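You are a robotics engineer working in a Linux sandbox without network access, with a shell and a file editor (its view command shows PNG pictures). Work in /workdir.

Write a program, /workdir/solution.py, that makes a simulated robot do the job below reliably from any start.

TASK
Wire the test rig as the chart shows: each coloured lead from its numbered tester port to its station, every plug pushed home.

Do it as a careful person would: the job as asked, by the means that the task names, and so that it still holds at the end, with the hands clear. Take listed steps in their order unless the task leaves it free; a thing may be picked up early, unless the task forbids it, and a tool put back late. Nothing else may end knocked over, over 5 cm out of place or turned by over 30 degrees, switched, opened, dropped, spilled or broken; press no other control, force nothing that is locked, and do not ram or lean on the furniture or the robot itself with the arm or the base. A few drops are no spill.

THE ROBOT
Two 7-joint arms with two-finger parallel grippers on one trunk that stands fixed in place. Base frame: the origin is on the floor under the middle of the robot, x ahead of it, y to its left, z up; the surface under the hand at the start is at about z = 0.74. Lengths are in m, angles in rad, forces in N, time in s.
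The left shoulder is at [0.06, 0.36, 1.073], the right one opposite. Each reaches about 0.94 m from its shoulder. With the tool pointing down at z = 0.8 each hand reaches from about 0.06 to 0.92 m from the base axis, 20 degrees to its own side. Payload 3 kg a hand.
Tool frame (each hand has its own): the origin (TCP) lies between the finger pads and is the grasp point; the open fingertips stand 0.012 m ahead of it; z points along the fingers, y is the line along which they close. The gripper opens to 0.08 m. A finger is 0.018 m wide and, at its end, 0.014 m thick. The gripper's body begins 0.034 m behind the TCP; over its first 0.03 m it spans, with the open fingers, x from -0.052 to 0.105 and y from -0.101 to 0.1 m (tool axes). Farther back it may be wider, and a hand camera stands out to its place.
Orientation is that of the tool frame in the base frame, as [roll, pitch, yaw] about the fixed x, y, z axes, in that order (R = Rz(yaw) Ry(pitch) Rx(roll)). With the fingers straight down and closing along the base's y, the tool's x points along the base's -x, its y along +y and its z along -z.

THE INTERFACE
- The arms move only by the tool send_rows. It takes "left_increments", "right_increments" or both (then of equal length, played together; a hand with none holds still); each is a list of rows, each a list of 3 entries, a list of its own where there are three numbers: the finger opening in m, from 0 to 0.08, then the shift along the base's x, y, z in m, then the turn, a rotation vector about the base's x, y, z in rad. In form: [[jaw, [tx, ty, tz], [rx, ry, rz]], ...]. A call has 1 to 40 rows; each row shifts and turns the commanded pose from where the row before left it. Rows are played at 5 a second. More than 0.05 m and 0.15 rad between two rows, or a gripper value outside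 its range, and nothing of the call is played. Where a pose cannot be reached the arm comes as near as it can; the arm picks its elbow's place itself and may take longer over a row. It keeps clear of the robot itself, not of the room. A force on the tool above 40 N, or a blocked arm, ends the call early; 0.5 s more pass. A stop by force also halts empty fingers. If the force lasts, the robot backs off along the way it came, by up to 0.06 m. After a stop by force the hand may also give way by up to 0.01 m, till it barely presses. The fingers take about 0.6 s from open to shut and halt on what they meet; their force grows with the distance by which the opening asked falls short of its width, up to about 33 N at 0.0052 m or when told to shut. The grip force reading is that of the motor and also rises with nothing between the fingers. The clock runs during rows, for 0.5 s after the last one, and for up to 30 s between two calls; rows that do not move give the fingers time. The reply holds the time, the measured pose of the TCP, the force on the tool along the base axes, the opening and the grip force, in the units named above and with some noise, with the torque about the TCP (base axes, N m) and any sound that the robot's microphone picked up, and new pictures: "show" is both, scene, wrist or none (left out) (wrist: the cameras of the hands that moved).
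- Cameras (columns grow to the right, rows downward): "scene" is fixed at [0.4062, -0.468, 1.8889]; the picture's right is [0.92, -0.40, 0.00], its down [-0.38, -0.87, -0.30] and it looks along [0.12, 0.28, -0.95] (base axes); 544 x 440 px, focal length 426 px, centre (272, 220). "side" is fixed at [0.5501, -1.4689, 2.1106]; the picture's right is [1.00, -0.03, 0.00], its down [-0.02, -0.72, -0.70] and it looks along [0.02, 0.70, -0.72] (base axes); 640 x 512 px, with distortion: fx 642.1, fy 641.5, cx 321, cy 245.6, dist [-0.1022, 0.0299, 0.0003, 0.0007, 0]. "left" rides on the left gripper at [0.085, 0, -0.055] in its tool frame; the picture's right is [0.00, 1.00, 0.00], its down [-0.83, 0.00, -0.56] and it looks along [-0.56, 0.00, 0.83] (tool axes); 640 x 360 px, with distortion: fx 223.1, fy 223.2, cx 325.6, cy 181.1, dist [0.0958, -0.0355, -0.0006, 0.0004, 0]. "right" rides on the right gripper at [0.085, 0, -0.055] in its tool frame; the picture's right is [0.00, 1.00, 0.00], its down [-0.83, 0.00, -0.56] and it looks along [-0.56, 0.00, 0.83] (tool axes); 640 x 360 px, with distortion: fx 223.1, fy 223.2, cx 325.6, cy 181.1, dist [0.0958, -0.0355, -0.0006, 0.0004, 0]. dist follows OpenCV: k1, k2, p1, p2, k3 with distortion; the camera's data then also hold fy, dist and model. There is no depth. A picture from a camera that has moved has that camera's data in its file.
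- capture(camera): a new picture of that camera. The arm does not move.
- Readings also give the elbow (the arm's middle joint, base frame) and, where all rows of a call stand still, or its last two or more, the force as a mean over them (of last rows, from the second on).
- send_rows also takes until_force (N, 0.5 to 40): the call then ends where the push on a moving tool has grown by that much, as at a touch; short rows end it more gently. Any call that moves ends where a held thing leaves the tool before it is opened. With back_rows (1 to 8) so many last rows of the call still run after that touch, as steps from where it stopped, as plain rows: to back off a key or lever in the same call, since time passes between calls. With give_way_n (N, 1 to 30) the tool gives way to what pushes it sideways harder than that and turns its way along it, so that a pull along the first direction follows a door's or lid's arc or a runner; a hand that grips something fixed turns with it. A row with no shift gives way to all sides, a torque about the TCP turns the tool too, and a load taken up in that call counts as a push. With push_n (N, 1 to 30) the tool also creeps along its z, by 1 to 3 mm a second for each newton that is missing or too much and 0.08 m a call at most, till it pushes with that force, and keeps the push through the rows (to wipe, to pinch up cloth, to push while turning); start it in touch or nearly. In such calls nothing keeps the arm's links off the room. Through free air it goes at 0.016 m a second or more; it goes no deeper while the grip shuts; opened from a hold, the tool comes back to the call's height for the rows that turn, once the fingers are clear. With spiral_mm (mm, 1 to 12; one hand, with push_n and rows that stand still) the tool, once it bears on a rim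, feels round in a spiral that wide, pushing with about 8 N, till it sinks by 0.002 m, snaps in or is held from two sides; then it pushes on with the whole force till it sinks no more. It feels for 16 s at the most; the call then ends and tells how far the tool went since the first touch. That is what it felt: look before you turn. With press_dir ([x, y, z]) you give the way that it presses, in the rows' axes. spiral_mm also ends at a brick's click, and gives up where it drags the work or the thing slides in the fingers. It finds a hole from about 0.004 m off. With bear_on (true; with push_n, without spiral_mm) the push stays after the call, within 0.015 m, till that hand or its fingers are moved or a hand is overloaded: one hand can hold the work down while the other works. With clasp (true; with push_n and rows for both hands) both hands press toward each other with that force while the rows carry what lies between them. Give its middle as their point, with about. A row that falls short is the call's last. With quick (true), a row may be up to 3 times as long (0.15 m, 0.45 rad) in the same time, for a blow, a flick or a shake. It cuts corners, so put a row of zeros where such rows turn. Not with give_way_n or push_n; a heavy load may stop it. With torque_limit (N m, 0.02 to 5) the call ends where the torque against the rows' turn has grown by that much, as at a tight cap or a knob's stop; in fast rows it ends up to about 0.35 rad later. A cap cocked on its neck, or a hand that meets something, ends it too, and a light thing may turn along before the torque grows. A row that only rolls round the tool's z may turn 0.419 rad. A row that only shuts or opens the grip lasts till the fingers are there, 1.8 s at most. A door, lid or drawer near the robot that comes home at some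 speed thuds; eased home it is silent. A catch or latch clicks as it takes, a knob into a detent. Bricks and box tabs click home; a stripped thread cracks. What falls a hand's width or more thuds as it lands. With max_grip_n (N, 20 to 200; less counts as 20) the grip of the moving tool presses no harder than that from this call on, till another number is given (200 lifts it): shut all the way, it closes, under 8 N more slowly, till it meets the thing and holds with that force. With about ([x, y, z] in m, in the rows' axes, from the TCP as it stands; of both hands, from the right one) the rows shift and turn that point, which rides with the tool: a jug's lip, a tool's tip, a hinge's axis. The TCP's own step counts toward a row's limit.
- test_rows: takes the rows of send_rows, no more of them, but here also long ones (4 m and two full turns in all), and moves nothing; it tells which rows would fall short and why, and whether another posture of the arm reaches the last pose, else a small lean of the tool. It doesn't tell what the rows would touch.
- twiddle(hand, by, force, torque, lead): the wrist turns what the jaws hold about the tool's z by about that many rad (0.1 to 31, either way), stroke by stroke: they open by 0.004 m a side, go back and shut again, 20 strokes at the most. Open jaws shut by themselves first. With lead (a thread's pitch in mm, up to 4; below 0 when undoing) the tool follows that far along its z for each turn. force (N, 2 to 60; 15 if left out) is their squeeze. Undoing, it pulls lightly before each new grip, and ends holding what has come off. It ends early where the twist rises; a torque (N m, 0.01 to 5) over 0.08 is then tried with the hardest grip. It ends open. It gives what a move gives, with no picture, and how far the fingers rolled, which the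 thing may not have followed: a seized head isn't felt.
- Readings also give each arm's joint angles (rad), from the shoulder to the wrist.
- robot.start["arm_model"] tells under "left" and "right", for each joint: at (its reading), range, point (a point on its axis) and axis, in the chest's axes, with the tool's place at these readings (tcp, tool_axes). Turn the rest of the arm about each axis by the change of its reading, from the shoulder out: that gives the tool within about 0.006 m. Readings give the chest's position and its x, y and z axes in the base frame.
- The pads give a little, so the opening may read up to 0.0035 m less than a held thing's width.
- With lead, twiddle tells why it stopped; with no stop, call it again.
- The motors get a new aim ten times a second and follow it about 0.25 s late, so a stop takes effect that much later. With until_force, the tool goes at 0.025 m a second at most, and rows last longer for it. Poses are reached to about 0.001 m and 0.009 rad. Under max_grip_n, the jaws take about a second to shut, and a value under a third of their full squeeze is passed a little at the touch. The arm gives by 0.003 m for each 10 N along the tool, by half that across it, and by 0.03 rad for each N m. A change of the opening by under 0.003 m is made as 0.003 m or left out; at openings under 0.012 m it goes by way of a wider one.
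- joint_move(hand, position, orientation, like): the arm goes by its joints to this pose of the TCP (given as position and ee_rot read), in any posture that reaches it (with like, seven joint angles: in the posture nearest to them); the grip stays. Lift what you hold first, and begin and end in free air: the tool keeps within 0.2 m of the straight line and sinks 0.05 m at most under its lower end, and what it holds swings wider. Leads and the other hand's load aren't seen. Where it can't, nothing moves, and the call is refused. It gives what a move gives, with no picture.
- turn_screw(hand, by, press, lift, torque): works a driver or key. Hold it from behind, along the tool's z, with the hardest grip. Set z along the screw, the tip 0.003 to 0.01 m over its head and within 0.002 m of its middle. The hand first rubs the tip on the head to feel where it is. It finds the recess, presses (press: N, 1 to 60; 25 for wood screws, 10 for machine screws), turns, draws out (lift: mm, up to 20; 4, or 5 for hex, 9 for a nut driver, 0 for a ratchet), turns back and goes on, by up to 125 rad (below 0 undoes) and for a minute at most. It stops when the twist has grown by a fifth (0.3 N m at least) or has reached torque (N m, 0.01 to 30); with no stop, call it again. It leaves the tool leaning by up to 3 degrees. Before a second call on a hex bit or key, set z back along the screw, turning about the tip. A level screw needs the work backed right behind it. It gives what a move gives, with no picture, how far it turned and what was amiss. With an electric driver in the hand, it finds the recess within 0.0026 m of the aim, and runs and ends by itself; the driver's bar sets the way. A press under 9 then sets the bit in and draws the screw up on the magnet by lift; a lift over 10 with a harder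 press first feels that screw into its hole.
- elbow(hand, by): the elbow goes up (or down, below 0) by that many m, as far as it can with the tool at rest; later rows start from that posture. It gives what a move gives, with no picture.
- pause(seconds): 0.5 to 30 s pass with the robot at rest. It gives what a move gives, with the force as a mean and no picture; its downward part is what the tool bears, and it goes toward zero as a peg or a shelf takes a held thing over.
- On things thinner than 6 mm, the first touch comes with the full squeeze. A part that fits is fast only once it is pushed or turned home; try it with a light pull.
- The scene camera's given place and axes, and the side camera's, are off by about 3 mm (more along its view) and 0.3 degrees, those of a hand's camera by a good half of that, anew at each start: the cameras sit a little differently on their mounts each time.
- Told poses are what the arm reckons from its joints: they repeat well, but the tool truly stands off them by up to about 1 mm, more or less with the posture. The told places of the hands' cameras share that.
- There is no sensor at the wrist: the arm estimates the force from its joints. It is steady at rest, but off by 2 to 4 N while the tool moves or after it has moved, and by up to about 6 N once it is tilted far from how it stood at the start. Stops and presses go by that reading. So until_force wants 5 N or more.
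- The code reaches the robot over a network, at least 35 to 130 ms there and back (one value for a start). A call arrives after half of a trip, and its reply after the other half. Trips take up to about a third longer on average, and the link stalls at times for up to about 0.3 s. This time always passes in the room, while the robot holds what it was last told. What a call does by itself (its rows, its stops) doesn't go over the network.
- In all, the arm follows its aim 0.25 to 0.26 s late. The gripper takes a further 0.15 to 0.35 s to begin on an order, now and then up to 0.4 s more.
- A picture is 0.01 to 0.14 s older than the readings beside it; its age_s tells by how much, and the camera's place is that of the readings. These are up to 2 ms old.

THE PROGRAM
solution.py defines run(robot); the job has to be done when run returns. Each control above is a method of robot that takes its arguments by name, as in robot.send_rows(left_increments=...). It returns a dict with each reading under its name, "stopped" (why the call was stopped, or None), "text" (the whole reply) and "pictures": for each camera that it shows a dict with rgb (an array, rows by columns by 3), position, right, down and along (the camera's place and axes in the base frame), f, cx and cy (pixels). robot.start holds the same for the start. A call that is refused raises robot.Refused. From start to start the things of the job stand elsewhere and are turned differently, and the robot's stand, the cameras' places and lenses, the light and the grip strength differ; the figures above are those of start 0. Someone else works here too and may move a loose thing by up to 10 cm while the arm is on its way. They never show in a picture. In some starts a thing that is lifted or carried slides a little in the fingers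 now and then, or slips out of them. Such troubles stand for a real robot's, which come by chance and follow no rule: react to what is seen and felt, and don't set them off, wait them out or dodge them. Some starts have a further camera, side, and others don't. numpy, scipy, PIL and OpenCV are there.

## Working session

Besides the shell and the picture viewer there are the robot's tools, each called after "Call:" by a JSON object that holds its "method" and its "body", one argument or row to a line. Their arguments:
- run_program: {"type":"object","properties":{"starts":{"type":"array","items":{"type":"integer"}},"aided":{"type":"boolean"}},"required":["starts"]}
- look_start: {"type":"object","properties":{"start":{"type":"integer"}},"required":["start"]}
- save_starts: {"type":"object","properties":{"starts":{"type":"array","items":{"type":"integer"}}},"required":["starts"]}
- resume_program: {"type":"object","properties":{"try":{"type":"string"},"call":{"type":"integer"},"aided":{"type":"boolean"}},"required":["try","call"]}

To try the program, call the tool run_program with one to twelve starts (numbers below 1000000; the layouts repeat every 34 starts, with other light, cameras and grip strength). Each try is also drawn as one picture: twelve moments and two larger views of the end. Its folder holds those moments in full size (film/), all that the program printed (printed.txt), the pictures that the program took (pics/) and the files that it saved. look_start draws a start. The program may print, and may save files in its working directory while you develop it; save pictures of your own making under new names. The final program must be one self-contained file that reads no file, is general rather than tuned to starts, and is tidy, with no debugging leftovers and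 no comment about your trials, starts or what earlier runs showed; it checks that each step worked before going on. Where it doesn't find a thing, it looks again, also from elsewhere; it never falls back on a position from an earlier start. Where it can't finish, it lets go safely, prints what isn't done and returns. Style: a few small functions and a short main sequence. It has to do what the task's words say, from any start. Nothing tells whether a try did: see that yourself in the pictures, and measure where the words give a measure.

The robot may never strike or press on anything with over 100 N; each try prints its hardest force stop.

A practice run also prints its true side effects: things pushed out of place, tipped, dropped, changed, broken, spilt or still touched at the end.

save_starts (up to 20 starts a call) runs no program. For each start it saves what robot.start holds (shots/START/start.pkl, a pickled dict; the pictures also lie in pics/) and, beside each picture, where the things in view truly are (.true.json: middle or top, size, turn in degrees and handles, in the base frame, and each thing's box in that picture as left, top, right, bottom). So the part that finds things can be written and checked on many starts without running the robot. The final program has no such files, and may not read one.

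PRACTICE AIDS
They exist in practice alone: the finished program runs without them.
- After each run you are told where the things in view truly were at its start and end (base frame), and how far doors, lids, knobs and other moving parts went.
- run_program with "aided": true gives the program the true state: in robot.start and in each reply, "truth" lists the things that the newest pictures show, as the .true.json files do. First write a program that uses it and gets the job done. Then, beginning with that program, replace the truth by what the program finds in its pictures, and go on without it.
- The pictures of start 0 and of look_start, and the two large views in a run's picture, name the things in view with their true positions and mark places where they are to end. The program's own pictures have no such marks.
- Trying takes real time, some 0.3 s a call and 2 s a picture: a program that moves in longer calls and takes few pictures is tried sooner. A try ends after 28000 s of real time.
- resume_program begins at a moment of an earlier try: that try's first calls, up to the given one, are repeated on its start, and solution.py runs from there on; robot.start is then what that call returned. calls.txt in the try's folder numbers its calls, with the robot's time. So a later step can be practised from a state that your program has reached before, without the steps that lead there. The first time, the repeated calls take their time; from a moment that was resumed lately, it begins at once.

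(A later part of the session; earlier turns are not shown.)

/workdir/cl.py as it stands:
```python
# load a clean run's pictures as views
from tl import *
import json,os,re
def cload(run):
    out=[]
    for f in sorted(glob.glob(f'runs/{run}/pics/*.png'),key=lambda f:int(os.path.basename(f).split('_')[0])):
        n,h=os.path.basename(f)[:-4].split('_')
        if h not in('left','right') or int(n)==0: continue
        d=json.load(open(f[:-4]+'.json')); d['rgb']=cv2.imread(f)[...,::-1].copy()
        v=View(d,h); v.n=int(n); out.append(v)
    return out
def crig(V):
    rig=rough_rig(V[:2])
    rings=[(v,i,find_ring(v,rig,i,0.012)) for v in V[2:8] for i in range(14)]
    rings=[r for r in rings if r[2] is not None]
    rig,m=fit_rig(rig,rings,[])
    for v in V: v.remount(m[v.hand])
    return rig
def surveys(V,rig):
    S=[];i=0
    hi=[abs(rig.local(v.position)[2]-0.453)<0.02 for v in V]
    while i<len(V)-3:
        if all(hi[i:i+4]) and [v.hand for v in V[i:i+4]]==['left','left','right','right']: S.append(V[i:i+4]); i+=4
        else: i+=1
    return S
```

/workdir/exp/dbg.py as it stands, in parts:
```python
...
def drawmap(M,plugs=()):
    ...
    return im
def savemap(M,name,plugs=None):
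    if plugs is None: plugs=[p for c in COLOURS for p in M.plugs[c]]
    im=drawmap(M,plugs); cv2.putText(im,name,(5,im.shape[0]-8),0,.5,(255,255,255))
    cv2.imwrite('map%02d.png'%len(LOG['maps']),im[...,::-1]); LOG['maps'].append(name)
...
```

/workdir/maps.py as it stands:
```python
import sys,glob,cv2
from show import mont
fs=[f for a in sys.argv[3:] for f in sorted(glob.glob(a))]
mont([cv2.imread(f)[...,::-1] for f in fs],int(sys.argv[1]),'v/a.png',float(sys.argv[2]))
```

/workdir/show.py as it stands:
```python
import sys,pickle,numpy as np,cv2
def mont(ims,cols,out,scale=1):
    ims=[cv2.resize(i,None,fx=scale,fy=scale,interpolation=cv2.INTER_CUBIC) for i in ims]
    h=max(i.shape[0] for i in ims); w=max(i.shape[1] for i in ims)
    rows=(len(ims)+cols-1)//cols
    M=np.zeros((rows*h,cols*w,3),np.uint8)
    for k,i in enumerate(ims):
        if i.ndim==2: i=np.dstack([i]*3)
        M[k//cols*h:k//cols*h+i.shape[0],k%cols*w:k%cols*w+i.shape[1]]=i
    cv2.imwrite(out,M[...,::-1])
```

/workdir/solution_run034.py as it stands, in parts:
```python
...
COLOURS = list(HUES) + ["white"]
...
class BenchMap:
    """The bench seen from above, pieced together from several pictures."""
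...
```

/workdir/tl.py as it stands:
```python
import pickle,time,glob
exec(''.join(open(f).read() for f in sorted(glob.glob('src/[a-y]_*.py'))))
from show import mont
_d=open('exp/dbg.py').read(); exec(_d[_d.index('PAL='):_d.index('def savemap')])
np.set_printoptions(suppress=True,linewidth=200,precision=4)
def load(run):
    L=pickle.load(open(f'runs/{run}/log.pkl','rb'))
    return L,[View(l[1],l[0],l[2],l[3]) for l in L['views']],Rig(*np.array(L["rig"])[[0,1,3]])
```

View /workdir/v/b.png

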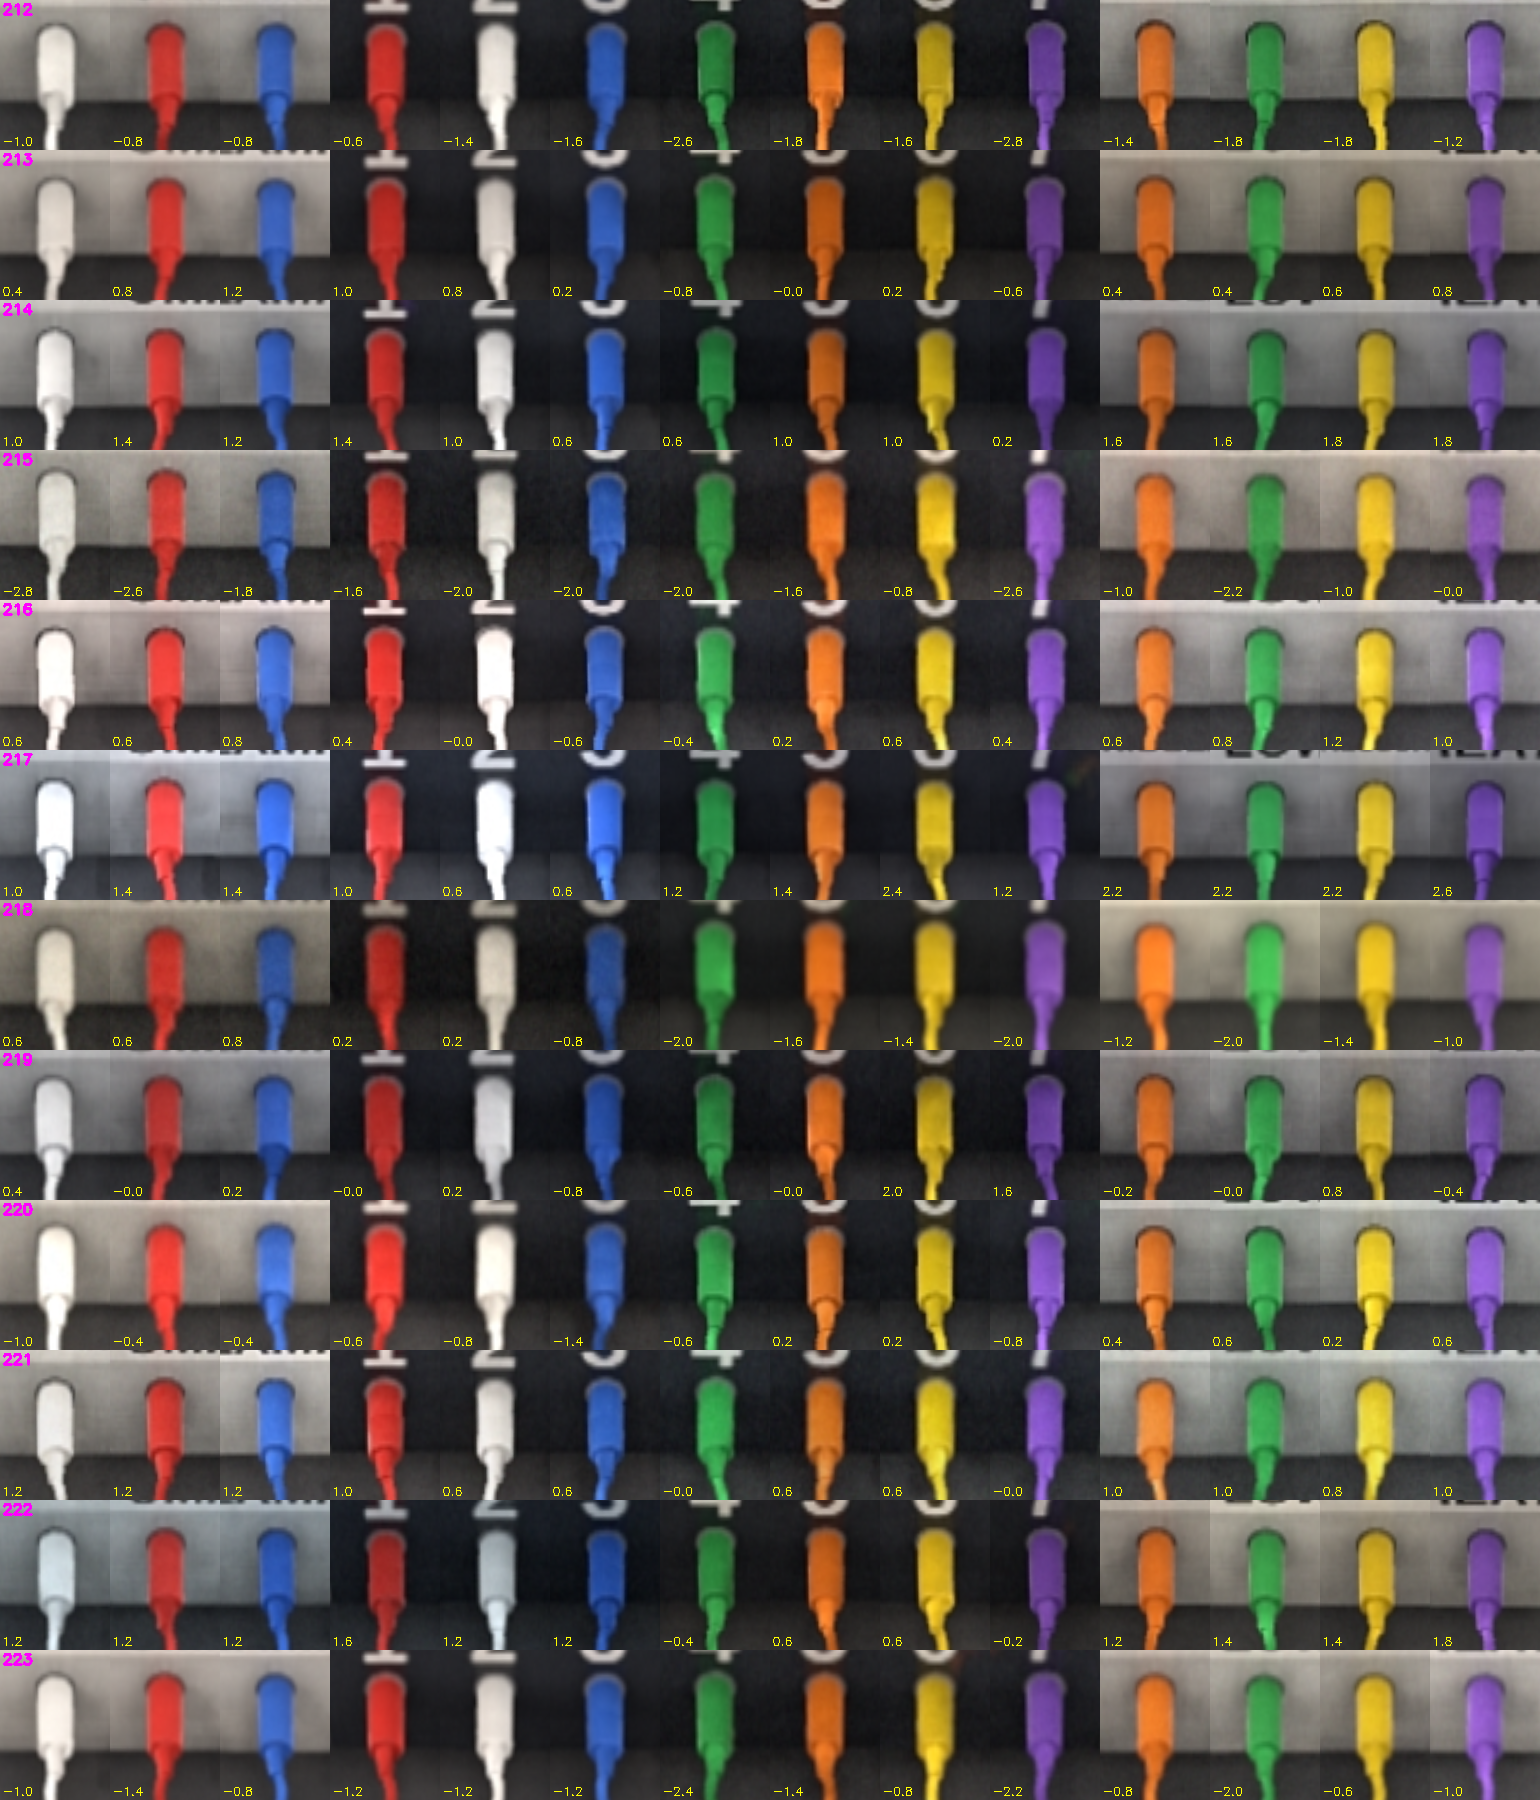

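View /workdir/runs/034_start218/film.png

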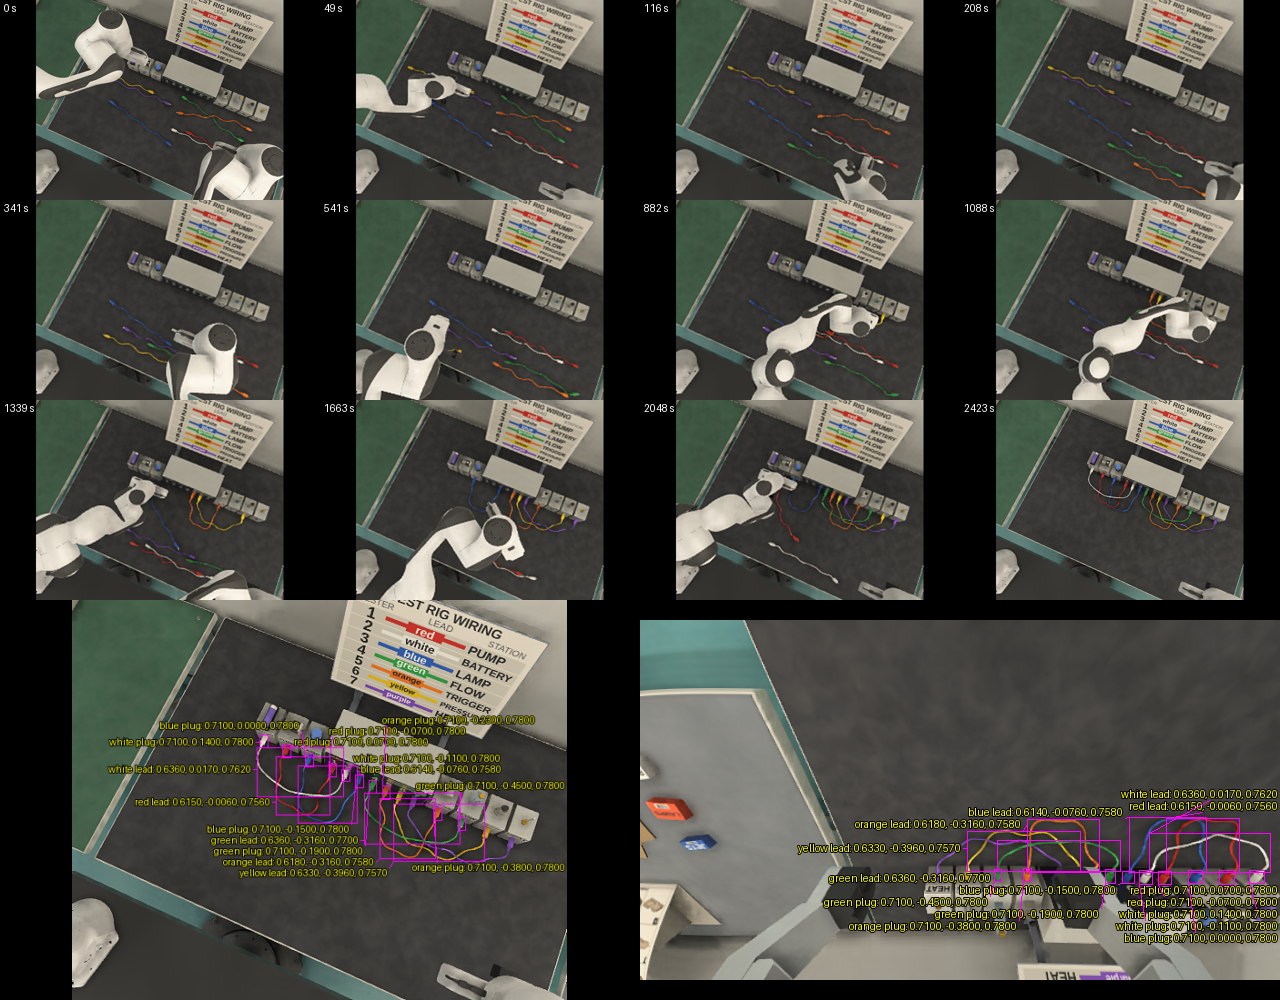

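Call:
{"method": "run_program", "body": {
  "starts": [224,225,226,227,228,229,230,231,232,233,234,235]
}}

```text
start 224: the program ran to its end; ended at 2119 s after 1251 calls; force stops 0; side effects: none; picture: runs/035_start224/film.png
truly, at the start (base frame, m): red lead middle [0.451, -0.372, 0.743]; red plug middle [0.387, -0.191, 0.747], turned 25.0 degrees; red plug middle [0.514, -0.553, 0.747], turned -167.0 degrees; white lead middle [0.524, -0.372, 0.743]; white plug middle [0.491, -0.183, 0.747], turned 14.0 degrees; white plug middle [0.557, -0.561, 0.747], turned -178.0 degrees; blue lead middle [0.695, 0.112, 0.743]; blue plug middle [0.697, 0.304, 0.747], turned 6.0 degrees; blue plug middle [0.69, -0.079, 0.747], turned 167.0 degrees; green lead middle [0.678, -0.447, 0.743]; green plug middle [0.678, -0.255, 0.747], turned 4.0 degrees; green plug middle [0.676, -0.638, 0.747], turned 171.0 degrees; orange lead middle [0.65, -0.332, 0.743]; orange plug middle [0.655, -0.14, 0.747], turned 2.0 degrees; orange plug middle [0.644, -0.523, 0.747], turned 171.0 degrees; yellow lead middle [0.502, 0.083, 0.743]
truly, at the end (base frame, m): red lead middle [0.614, 0.056, 0.759]; red plug middle [0.71, -0.02, 0.78], turned 93.0 degrees; red plug middle [0.71, 0.12, 0.78], turned -60.0 degrees; white lead middle [0.635, 0.067, 0.758]; white plug middle [0.71, -0.06, 0.78], turned 90.0 degrees; white plug middle [0.71, 0.19, 0.78], turned -101.0 degrees; blue lead middle [0.616, -0.022, 0.757]; blue plug middle [0.71, -0.1, 0.78], turned 91.0 degrees; blue plug middle [0.71, 0.05, 0.78], turned -14.0 degrees; green lead middle [0.637, -0.272, 0.763]; green plug middle [0.71, -0.4, 0.78], turned 3.0 degrees; green plug middle [0.71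, -0.14, 0.78], turned 91.0 degrees; orange lead middle [0.618, -0.24, 0.756]; orange plug middle [0.71, -0.18, 0.78], turned -91.0 degrees; orange plug middle [0.71, -0.33, 0.78], turned -90.0 degrees; yellow lead middle [0.633, -0.345, 0.758]
All leads are wired as the chart shows.

start 225: the program ran to its end; ended at 2145 s after 1253 calls; force stops 0; side effects: none; picture: runs/035_start225/film.png
truly, at the start (base frame, m): red lead middle [0.479, -0.313, 0.743]; red plug middle [0.462, -0.122, 0.747], turned 11.0 degrees; red plug middle [0.494, -0.504, 0.747], turned 179.0 degrees; white lead middle [0.535, -0.292, 0.743]; white plug middle [0.531, -0.1, 0.747], turned 5.0 degrees; white plug middle [0.538, -0.483, 0.747], turned 173.0 degrees; blue lead middle [0.607, 0.281, 0.743]; blue plug middle [0.617, 0.472, 0.747], turned 4.0 degrees; blue plug middle [0.595, 0.09, 0.747], turned 165.0 degrees; green lead middle [0.597, -0.257, 0.743]; green plug middle [0.611, -0.065, 0.747], turned 0.0 degrees; green plug middle [0.581, -0.448, 0.747], turned 167.0 degrees; orange lead middle [0.662, -0.247, 0.743]; orange plug middle [0.659, -0.055, 0.747], turned 4.0 degrees; orange plug middle [0.665, -0.439, 0.747], turned 174.0 degrees; yellow lead middle [0.514, 0.209, 0.743]
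truly, at the end (base frame, m): red lead middle [0.614, 0.153, 0.759]; red plug middle [0.71, 0.08, 0.781], turned 99.0 degrees; red plug middle [0.71, 0.22, 0.78], turned -15.0 degrees; white lead middle [0.633, 0.165, 0.758]; white plug middle [0.71, 0.29, 0.78], turned -15.0 degrees; white plug middle [0.71, 0.04, 0.78], turned -62.0 degrees; blue lead middle [0.615, 0.078, 0.756]; blue plug middle [0.71, 0.15, 0.78], turned 92.0 degrees; blue plug middle [0.71, 0.0, 0.78], turned -90.0 degrees; green lead middle [0.639, -0.172, 0.758]; green plug middle [0.71, -0.3, 0.78], turned 143.0 degrees; green plug middle [0.71, -0.04, 0.78], turned 89.0 degrees; orange lead middle [0.618, -0.162, 0.759]; orange plug middle [0.71, -0.08, 0.78], turned 90.0 degrees; orange plug middle [0.71, -0.23, 0.78], turned 89.0 degrees; yellow lead middle [0.633, -0.245, 0.756]
All leads are wired as the chart shows.

start 226: the program ran to its end; ended at 2165 s after 1204 calls; force stops 0; side effects: none; picture: runs/035_start226/film.png
truly, at the start (base frame, m): red lead middle [0.571, -0.46, 0.743]; red plug middle [0.578, -0.269, 0.747], turned 4.0 degrees; red plug middle [0.563, -0.652, 0.747], turned 172.0 degrees; white lead middle [0.625, -0.449, 0.743]; white plug middle [0.616, -0.258, 0.747], turned 6.0 degrees; white plug middle [0.632, -0.641, 0.747], turned 174.0 degrees; blue lead middle [0.517, 0.019, 0.743]; blue plug middle [0.507, 0.211, 0.747], turned 10.0 degrees; blue plug middle [0.526, -0.172, 0.747], turned 171.0 degrees; green lead middle [0.733, -0.302, 0.743]; green plug middle [0.722, -0.111, 0.747], turned 7.0 degrees; green plug middle [0.744, -0.494, 0.747], turned 6.0 degrees; orange lead middle [0.719, -0.409, 0.743]; orange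 plug middle [0.7, -0.218, 0.747], turned 20.0 degrees; orange plug middle [0.754, -0.598, 0.747], turned -176.0 degrees; yellow lead middle [0.591, 0.042, 0.743]
truly, at the end (base frame, m): red lead middle [0.664, 0.051, 0.757]; red plug middle [0.76, 0.12, 0.78], turned -96.0 degrees; red plug middle [0.76, -0.021, 0.78], turned -88.0 degrees; white lead middle [0.683, 0.065, 0.757]; white plug middle [0.76, 0.19, 0.78], turned 25.0 degrees; white plug middle [0.76, -0.06, 0.78], turned -111.0 degrees; blue lead middle [0.665, -0.022, 0.759]; blue plug middle [0.76, -0.1, 0.78], turned 105.0 degrees; blue plug middle [0.76, 0.05, 0.78], turned -93.0 degrees; green lead middle [0.686, -0.275, 0.765]; green plug middle [0.76, -0.4, 0.78], turned 92.0 degrees; green plug middle [0.76, -0.14, 0.78], turned 90.0 degrees; orange lead middle [0.664, -0.262, 0.758]; orange plug middle [0.76, -0.33, 0.78], turned 156.0 degrees; orange plug middle [0.76, -0.18, 0.78], turned -79.0 degrees; yellow lead middle [0.684, -0.349, 0.758]
All leads are wired as the chart shows.

start 227: the program ran to its end; ended at 1830 s after 1062 calls; force stops 0; side effects: none; picture: runs/035_start227/film.png
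truly, at the start (base frame, m): red lead middle [0.502, -0.208, 0.743]; red plug middle [0.486, -0.017, 0.747], turned 10.0 degrees; red plug middle [0.518, -0.4, 0.747], turned 179.0 degrees; white lead middle [0.586, -0.408, 0.744]; white plug middle [0.569, -0.219, 0.747], turned -166.0 degrees; white plug middle [0.598, -0.599, 0.747], turned -174.0 degrees; blue lead middle [0.685, 0.173, 0.743]; blue plug middle [0.701, 0.364, 0.747], turned 0.0 degrees; blue plug middle [0.668, -0.018, 0.747], turned 168.0 degrees; green lead middle [0.569, -0.3, 0.743]; green plug middle [0.536, -0.111, 0.747], turned 41.0 degrees; green plug middle [0.602, -0.489, 0.747], turned 22.0 degrees; orange lead middle [0.67, -0.284, 0.743]; orange plug middle [0.669, -0.092, 0.747], turned 4.0 degrees; orange plug middle [0.67, -0.476, 0.747], turned 173.0 degrees; yellow lead middle [0.633, 0.075, 0.743]
truly, at the end (base frame, m): red lead middle [0.615, 0.099, 0.756]; red plug middle [0.71, 0.17, 0.78], turned 130.0 degrees; red plug middle [0.71, 0.03, 0.78], turned 58.0 degrees; white lead middle [0.632, 0.116, 0.762]; white plug middle [0.71, -0.01, 0.779], turned 87.0 degrees; white plug middle [0.71, 0.24, 0.78], turned 93.0 degrees; blue lead middle [0.615, 0.029, 0.758]; blue plug middle [0.709, -0.05, 0.781], turned 96.0 degrees; blue plug middle [0.71, 0.1, 0.78], turned -3.0 degrees; green lead middle [0.638, -0.224, 0.759]; green plug middle [0.71, -0.35, 0.78], turned 140.0 degrees; green plug middle [0.71, -0.09, 0.78], turned 88.0 degrees; orange lead middle [0.614, -0.209, 0.758]; orange plug middle [0.71, -0.13, 0.78], turned -86.0 degrees; orange plug middle [0.71, -0.28, 0.78], turned -31.0 degrees; yellow lead middle [0.636, -0.299, 0.757]
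Trying anew: the arm fell short
All leads are wired as the chart shows.

start 228: the program ran to its end; ended at 3396 s after 1855 calls; force stops 0; side effects: none; picture: runs/035_start228/film.png
truly, at the start (base frame, m): red lead middle [0.496, -0.354, 0.743]; red plug middle [0.468, -0.164, 0.747], turned 14.0 degrees; red plug middle [0.523, -0.544, 0.747], turned -178.0 degrees; white lead middle [0.642, -0.5, 0.743]; white plug middle [0.636, -0.308, 0.747], turned 5.0 degrees; white plug middle [0.646, -0.692, 0.747], turned 173.0 degrees; blue lead middle [0.632, 0.068, 0.743]; blue plug middle [0.632, 0.26, 0.747], turned 7.0 degrees; blue plug middle [0.63, -0.124, 0.747], turned 168.0 degrees; green lead middle [0.749, -0.435, 0.749]; green plug middle [0.732, -0.25, 0.747], turned 177.0 degrees; green plug middle [0.736, -0.621, 0.747], turned -15.0 degrees; orange lead middle [0.755, -0.5, 0.748]; orange plug middle [0.76, -0.311, 0.747], turned -175.0 degrees; orange plug middle [0.735, -0.688, 0.747], turned -6.0 degrees; yellow lead middle [0.607, 0.141, 0.743]
truly, at the end (base frame, m): red lead middle [0.664, 0.002, 0.757]; red plug middle [0.76, 0.07, 0.78], turned 55.0 degrees; red plug middle [0.76, -0.07, 0.78], turned -94.0 degrees; white lead middle [0.403, 0.502, 0.75]; white plug middle [0.369, 0.532, 0.748], turned -168.0 degrees; white plug middle [0.296, 0.518, 0.748], turned -109.0 degrees; blue lead middle [0.665, -0.072, 0.758]; blue plug middle [0.76, -0.15, 0.78], turned 92.0 degrees; blue plug middle [0.76, 0.0, 0.78], turned -89.0 degrees; green lead middle [0.685, -0.315, 0.768]; green plug middle [0.76, -0.45, 0.78], turned 90.0 degrees; green plug middle [0.76, -0.19, 0.78], turned -88.0 degrees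; orange lead middle [0.665, -0.293, 0.76]; orange plug middle [0.76, -0.23, 0.78], turned -90.0 degrees; orange plug middle [0.759, -0.381, 0.78], turned -89.0 degrees; yellow lead middle [0.683, -0.398, 0.757]
Trying anew: the plug is not where it was seen
Trying anew: the plug is not where it was seen
Trying anew: the plug is not where it was seen
Trying anew: the plug is not where it was seen
Trying anew: the lead is not where it was seen
Trying anew: the plug is not where it was seen
Trying anew: the lead is not where it was seen
Trying anew: the fingers did not close on the lead alone
Trying anew: the lead is not where it was seen
Trying anew: the plug is not where it was seen
Trying anew: the plug is not where it was seen
Trying anew: the plug is not where it was seen
Trying anew: the plug is not where it was seen
Trying anew: the plug is not where it was seen
Trying anew: the plug is not where it was seen
Not done: the leads white

start 229: the program ran to its end; ended at 1608 s after 950 calls; force stops 0; side effects: none; picture: runs/035_start229/film.png
truly, at the start (base frame, m): red lead middle [0.424, -0.184, 0.743]; red plug middle [0.453, 0.005, 0.747], turned -3.0 degrees; red plug middle [0.394, -0.374, 0.747], turned 165.0 degrees; white lead middle [0.48, -0.261, 0.743]; white plug middle [0.528, -0.075, 0.747], turned -11.0 degrees; white plug middle [0.431, -0.446, 0.747], turned 157.0 degrees; blue lead middle [0.63, 0.269, 0.743]; blue plug middle [0.585, 0.454, 0.747], turned 24.0 degrees; blue plug middle [0.705, 0.095, 0.747], turned -162.0 degrees; green lead middle [0.684, -0.368, 0.743]; green plug middle [0.674, -0.176, 0.747], turned 7.0 degrees; green plug middle [0.692, -0.559, 0.747], turned 174.0 degrees; orange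 lead middle [0.606, -0.247, 0.743]; orange plug middle [0.581, -0.057, 0.747], turned 11.0 degrees; orange plug middle [0.63, -0.437, 0.747], turned -180.0 degrees; yellow lead middle [0.464, 0.092, 0.743]
truly, at the end (base frame, m): red lead middle [0.614, 0.149, 0.757]; red plug middle [0.71, 0.22, 0.78], turned 92.0 degrees; red plug middle [0.71, 0.08, 0.78], turned 72.0 degrees; white lead middle [0.632, 0.166, 0.757]; white plug middle [0.71, 0.29, 0.78], turned 51.0 degrees; white plug middle [0.71, 0.04, 0.78], turned -87.0 degrees; blue lead middle [0.615, 0.08, 0.758]; blue plug middle [0.71, 0.0, 0.78], turned 93.0 degrees; blue plug middle [0.71, 0.15, 0.78], turned -79.0 degrees; green lead middle [0.635, -0.172, 0.76]; green plug middle [0.71, -0.04, 0.78], turned -115.0 degrees; green plug middle [0.71, -0.3, 0.78], turned 128.0 degrees; orange lead middle [0.615, -0.16, 0.758]; orange plug middle [0.71, -0.08, 0.78], turned -91.0 degrees; orange plug middle [0.71, -0.23, 0.78], turned -54.0 degrees; yellow lead middle [0.635, -0.248, 0.759]
All leads are wired as the chart shows.

start 230: the program ran to its end; ended at 1689 s after 988 calls; force stops 0; side effects: none; picture: runs/035_start230/film.png
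truly, at the start (base frame, m): red lead middle [0.411, -0.153, 0.743]; red plug middle [0.407, 0.039, 0.747], turned 145.0 degrees; red plug middle [0.413, -0.345, 0.747], turned 176.0 degrees; white lead middle [0.659, -0.389, 0.743]; white plug middle [0.667, -0.197, 0.747], turned 11.0 degrees; white plug middle [0.665, -0.581, 0.747], turned 169.0 degrees; blue lead middle [0.627, 0.282, 0.743]; blue plug middle [0.682, 0.465, 0.747], turned -10.0 degrees; blue plug middle [0.57, 0.099, 0.747], turned 151.0 degrees; green lead middle [0.6, -0.285, 0.743]; green plug middle [0.596, -0.093, 0.747], turned 5.0 degrees; green plug middle [0.603, -0.477, 0.747], turned 175.0 degrees; orange lead middle [0.642, -0.26, 0.743]; orange plug middle [0.673, -0.069, 0.747], turned 2.0 degrees; orange plug middle [0.661, -0.452, 0.747], turned -28.0 degrees; yellow lead middle [0.425, 0.088, 0.743]
truly, at the end (base frame, m): red lead middle [0.614, 0.152, 0.76]; red plug middle [0.71, 0.08, 0.781], turned 154.0 degrees; red plug middle [0.71, 0.22, 0.78], turned -74.0 degrees; white lead middle [0.632, 0.165, 0.759]; white plug middle [0.71, 0.29, 0.78], turned 85.0 degrees; white plug middle [0.71, 0.04, 0.78], turned -90.0 degrees; blue lead middle [0.616, 0.079, 0.757]; blue plug middle [0.71, 0.0, 0.78], turned 92.0 degrees; blue plug middle [0.71, 0.15, 0.78], turned -46.0 degrees; green lead middle [0.637, -0.173, 0.757]; green plug middle [0.71, -0.04, 0.78], turned -93.0 degrees; green plug middle [0.71, -0.3, 0.781], turned -31.0 degrees; orange lead middle [0.614, -0.163, 0.759]; orange plug middle [0.71, -0.08, 0.781], turned -116.0 degrees; orange plug middle [0.71, -0.23, 0.78], turned 87.0 degrees; yellow lead middle [0.634, -0.247, 0.759]
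Trying anew: the arm fell short
All leads are wired as the chart shows.

start 231: the program ran to its end; ended at 1726 s after 1059 calls; force stops 0; side effects: none; picture: runs/035_start231/film.png
truly, at the start (base frame, m): red lead middle [0.477, -0.147, 0.743]; red plug middle [0.425, 0.038, 0.747], turned 21.0 degrees; red plug middle [0.528, -0.332, 0.747], turned -170.0 degrees; white lead middle [0.545, -0.271, 0.743]; white plug middle [0.535, -0.079, 0.747], turned 7.0 degrees; white plug middle [0.554, -0.462, 0.747], turned 174.0 degrees; blue lead middle [0.664, 0.259, 0.743]; blue plug middle [0.66, 0.451, 0.747], turned 8.0 degrees; blue plug middle [0.667, 0.068, 0.747], turned 169.0 degrees; green lead middle [0.705, -0.314, 0.743]; green plug middle [0.694, -0.122, 0.747], turned 7.0 degrees; green plug middle [0.715, -0.505, 0.747], turned 175.0 degrees; orange lead middle [0.602, -0.223, 0.743]; orange plug middle [0.576, -0.033, 0.747], turned 11.0 degrees; orange plug middle [0.627, -0.413, 0.747], turned -180.0 degrees; yellow lead middle [0.501, 0.18, 0.743]
truly, at the end (base frame, m): red lead middle [0.615, 0.204, 0.756]; red plug middle [0.71, 0.13, 0.78], turned 103.0 degrees; red plug middle [0.71, 0.27, 0.78], turned -91.0 degrees; white lead middle [0.631, 0.214, 0.762]; white plug middle [0.71, 0.34, 0.779], turned -1.0 degrees; white plug middle [0.71, 0.09, 0.78], turned -89.0 degrees; blue lead middle [0.616, 0.13, 0.758]; blue plug middle [0.71, 0.05, 0.78], turned 94.0 degrees; blue plug middle [0.71, 0.2, 0.78], turned -44.0 degrees; green lead middle [0.636, -0.122, 0.764]; green plug middle [0.71, -0.25, 0.78], turned -153.0 degrees; green plug middle [0.71, 0.01, 0.781], turned 80.0 degrees; orange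 lead middle [0.615, -0.108, 0.756]; orange plug middle [0.709, -0.03, 0.781], turned -108.0 degrees; orange plug middle [0.71, -0.18, 0.78], turned 102.0 degrees; yellow lead middle [0.633, -0.196, 0.757]
All leads are wired as the chart shows.

start 232: the program ran to its end; ended at 1742 s after 1027 calls; force stops 0; side effects: none; picture: runs/035_start232/film.png
truly, at the start (base frame, m): red lead middle [0.457, -0.339, 0.743]; red plug middle [0.479, -0.149, 0.747], turned -1.0 degrees; red plug middle [0.434, -0.53, 0.747], turned 167.0 degrees; white lead middle [0.522, -0.336, 0.743]; white plug middle [0.566, -0.149, 0.747], turned -10.0 degrees; white plug middle [0.475, -0.522, 0.747], turned 158.0 degrees; blue lead middle [0.566, 0.145, 0.743]; blue plug middle [0.565, 0.337, 0.747], turned 7.0 degrees; blue plug middle [0.566, -0.046, 0.747], turned 168.0 degrees; green lead middle [0.68, -0.287, 0.743]; green plug middle [0.666, -0.096, 0.747], turned 8.0 degrees; green plug middle [0.692, -0.478, 0.747], turned 175.0 degrees; orange lead middle [0.616, -0.369, 0.743]; orange plug middle [0.611, -0.177, 0.747], turned 5.0 degrees; orange plug middle [0.62, -0.56, 0.747], turned 174.0 degrees; yellow lead middle [0.468, 0.108, 0.743]
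truly, at the end (base frame, m): red lead middle [0.614, 0.055, 0.759]; red plug middle [0.71, -0.02, 0.781], turned 96.0 degrees; red plug middle [0.71, 0.12, 0.78], turned 81.0 degrees; white lead middle [0.635, 0.067, 0.758]; white plug middle [0.71, -0.06, 0.78], turned 91.0 degrees; white plug middle [0.71, 0.19, 0.78], turned -105.0 degrees; blue lead middle [0.615, -0.024, 0.758]; blue plug middle [0.71, 0.05, 0.78], turned -141.0 degrees; blue plug middle [0.71, -0.1, 0.78], turned -83.0 degrees; green lead middle [0.636, -0.272, 0.757]; green plug middle [0.71, -0.14, 0.78], turned -91.0 degrees; green plug middle [0.71, -0.4, 0.78], turned -85.0 degrees; orange lead middle [0.615, -0.254, 0.756]; orange plug middle [0.71, -0.18, 0.78], turned -92.0 degrees; orange plug middle [0.71, -0.33, 0.78], turned 63.0 degrees; yellow lead middle [0.635, -0.348, 0.758]
All leads are wired as the chart shows.

start 233: the program ran to its end; ended at 2069 s after 1156 calls; force stops 0; side effects: none; picture: runs/035_start233/film.png
truly, at the start (base frame, m): red lead middle [0.437, -0.264, 0.743]; red plug middle [0.394, -0.077, 0.747], turned 18.0 degrees; red plug middle [0.478, -0.451, 0.747], turned -173.0 degrees; white lead middle [0.612, -0.462, 0.743]; white plug middle [0.573, -0.274, 0.747], turned 74.0 degrees; white plug middle [0.661, -0.648, 0.747], turned 31.0 degrees; blue lead middle [0.502, 0.03, 0.744]; blue plug middle [0.563, 0.209, 0.747], turned 168.0 degrees; blue plug middle [0.475, -0.154, 0.747], turned 6.0 degrees; green lead middle [0.596, -0.316, 0.743]; green plug middle [0.565, -0.127, 0.747], turned 14.0 degrees; green plug middle [0.625, -0.506, 0.747], turned -177.0 degrees; orange lead middle [0.662, -0.357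, 0.743]; orange plug middle [0.649, -0.166, 0.747], turned 7.0 degrees; orange plug middle [0.673, -0.549, 0.747], turned 176.0 degrees; yellow lead middle [0.519, 0.055, 0.743]
truly, at the end (base frame, m): red lead middle [0.614, 0.054, 0.759]; red plug middle [0.71, -0.02, 0.78], turned 91.0 degrees; red plug middle [0.71, 0.12, 0.78], turned -39.0 degrees; white lead middle [0.634, 0.067, 0.759]; white plug middle [0.71, -0.06, 0.78], turned 9.0 degrees; white plug middle [0.71, 0.19, 0.78], turned 116.0 degrees; blue lead middle [0.616, -0.021, 0.757]; blue plug middle [0.71, -0.1, 0.78], turned 91.0 degrees; blue plug middle [0.71, 0.05, 0.78], turned -158.0 degrees; green lead middle [0.634, -0.272, 0.762]; green plug middle [0.71, -0.14, 0.78], turned -91.0 degrees; green plug middle [0.71, -0.4, 0.78], turned 89.0 degrees; orange lead middle [0.616, -0.259, 0.757]; orange plug middle [0.71, -0.33, 0.78], turned -104.0 degrees; orange plug middle [0.71, -0.18, 0.78], turned 95.0 degrees; yellow lead middle [0.635, -0.349, 0.757]
Trying anew: the arm fell short
All leads are wired as the chart shows.

start 234: the program ran to its end; ended at 1822 s after 1042 calls; force stops 0; side effects: none; picture: runs/035_start234/film.png
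truly, at the start (base frame, m): red lead middle [0.466, -0.237, 0.743]; red plug middle [0.421, -0.05, 0.747], turned 19.0 degrees; red plug middle [0.51, -0.423, 0.747], turned -173.0 degrees; white lead middle [0.537, -0.297, 0.743]; white plug middle [0.544, -0.105, 0.747], turned 2.0 degrees; white plug middle [0.529, -0.488, 0.747], turned 169.0 degrees; blue lead middle [0.48, 0.163, 0.743]; blue plug middle [0.467, 0.354, 0.747], turned 11.0 degrees; blue plug middle [0.492, -0.029, 0.747], turned 172.0 degrees; green lead middle [0.614, -0.324, 0.743]; green plug middle [0.612, -0.133, 0.747], turned 4.0 degrees; green plug middle [0.614, -0.516, 0.747], turned 172.0 degrees; orange lead middle [0.699, -0.319, 0.743]; orange plug middle [0.69, -0.128, 0.747], turned 6.0 degrees; orange plug middle [0.706, -0.511, 0.747], turned 175.0 degrees; yellow lead middle [0.556, 0.23, 0.743]
truly, at the end (base frame, m): red lead middle [0.614, 0.155, 0.758]; red plug middle [0.71, 0.08, 0.78], turned 89.0 degrees; red plug middle [0.71, 0.22, 0.78], turned -56.0 degrees; white lead middle [0.633, 0.166, 0.758]; white plug middle [0.71, 0.29, 0.78], turned 86.0 degrees; white plug middle [0.71, 0.04, 0.78], turned -94.0 degrees; blue lead middle [0.615, 0.078, 0.758]; blue plug middle [0.71, 0.0, 0.78], turned 91.0 degrees; blue plug middle [0.71, 0.15, 0.78], turned -104.0 degrees; green lead middle [0.636, -0.172, 0.759]; green plug middle [0.71, -0.04, 0.78], turned -91.0 degrees; green plug middle [0.71, -0.3, 0.78], turned -89.0 degrees; orange lead middle [0.614, -0.157, 0.761]; orange plug middle [0.71, -0.23, 0.78], turned 97.0 degrees; orange plug middle [0.71, -0.08, 0.781], turned 86.0 degrees; yellow lead middle [0.633, -0.247, 0.756]
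All leads are wired as the chart shows.

start 235: the program ran to its end; ended at 2145 s after 1248 calls; force stops 0; side effects: none; picture: runs/035_start235/film.png
truly, at the start (base frame, m): red lead middle [0.447, -0.316, 0.743]; red plug middle [0.432, -0.125, 0.747], turned 10.0 degrees; red plug middle [0.46, -0.507, 0.747], turned 178.0 degrees; white lead middle [0.544, -0.376, 0.743]; white plug middle [0.528, -0.185, 0.747], turned 9.0 degrees; white plug middle [0.559, -0.567, 0.747], turned 176.0 degrees; blue lead middle [0.62, 0.085, 0.743]; blue plug middle [0.569, 0.27, 0.747], turned 20.0 degrees; blue plug middle [0.669, -0.1, 0.747], turned -172.0 degrees; green lead middle [0.603, -0.384, 0.743]; green plug middle [0.595, -0.193, 0.747], turned 6.0 degrees; green plug middle [0.61, -0.576, 0.747], turned 174.0 degrees; orange lead middle [0.665, -0.39, 0.743]; orange plug middle [0.644, -0.199, 0.747], turned 10.0 degrees; orange plug middle [0.685, -0.58, 0.747], turned 179.0 degrees; yellow lead middle [0.466, 0.013, 0.743]
truly, at the end (base frame, m): red lead middle [0.614, 0.051, 0.757]; red plug middle [0.709, 0.12, 0.779], turned 10.0 degrees; red plug middle [0.71, -0.02, 0.78], turned -18.0 degrees; white lead middle [0.633, 0.067, 0.756]; white plug middle [0.71, 0.19, 0.78], turned -79.0 degrees; white plug middle [0.71, -0.06, 0.78], turned -91.0 degrees; blue lead middle [0.615, -0.019, 0.757]; blue plug middle [0.71, -0.1, 0.78], turned 87.0 degrees; blue plug middle [0.71, 0.05, 0.779], turned 154.0 degrees; green lead middle [0.637, -0.274, 0.762]; green plug middle [0.71, -0.4, 0.78], turned 59.0 degrees; green plug middle [0.71, -0.14, 0.78], turned 91.0 degrees; orange lead middle [0.616, -0.261, 0.756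]; orange plug middle [0.71, -0.33, 0.78], turned -96.0 degrees; orange plug middle [0.71, -0.18, 0.78], turned 90.0 degrees; yellow lead middle [0.635, -0.348, 0.758]
All leads are wired as the chart shows.
```

```bash
cd /workdir; cat > t23.py <<'E'
from cl import *
import sys
run=sys.argv[1]; V=cload(run); rig=crig(V); S=surveys(V,rig); print(len(S),rig.origin)
src=open('exp/dbg.py').read(); exec(src[src.index('PAL='):src.index('def savemap')])
os.makedirs('v/m',exist_ok=True)
import pickle
for k,s in enumerate(S):
    M=BenchMap(s,rig); im=drawmap(M,[p for c in COLOURS for p in M.plugs[c]]); cv2.putText(im,'%d c%d'%(k,s[-1].n),(5,im.shape[0]-8),0,.7,(255,255,255))
    cv2.imwrite('v/m/%02d.png'%k,im[...,::-1])
E
rm -rf v/m; python t23.py 035_start228; python maps.py 4 0.62 'v/m/[01]*.png' 'v/m/2[0-3].png'; cp v/a.png v/b.png;  python maps.py 4 0.62 'v/m/2[4-9].png' 'v/m/[3-5]*.png'
```

```text
55 [ 0.7696 -0.19    0.74  ]
```

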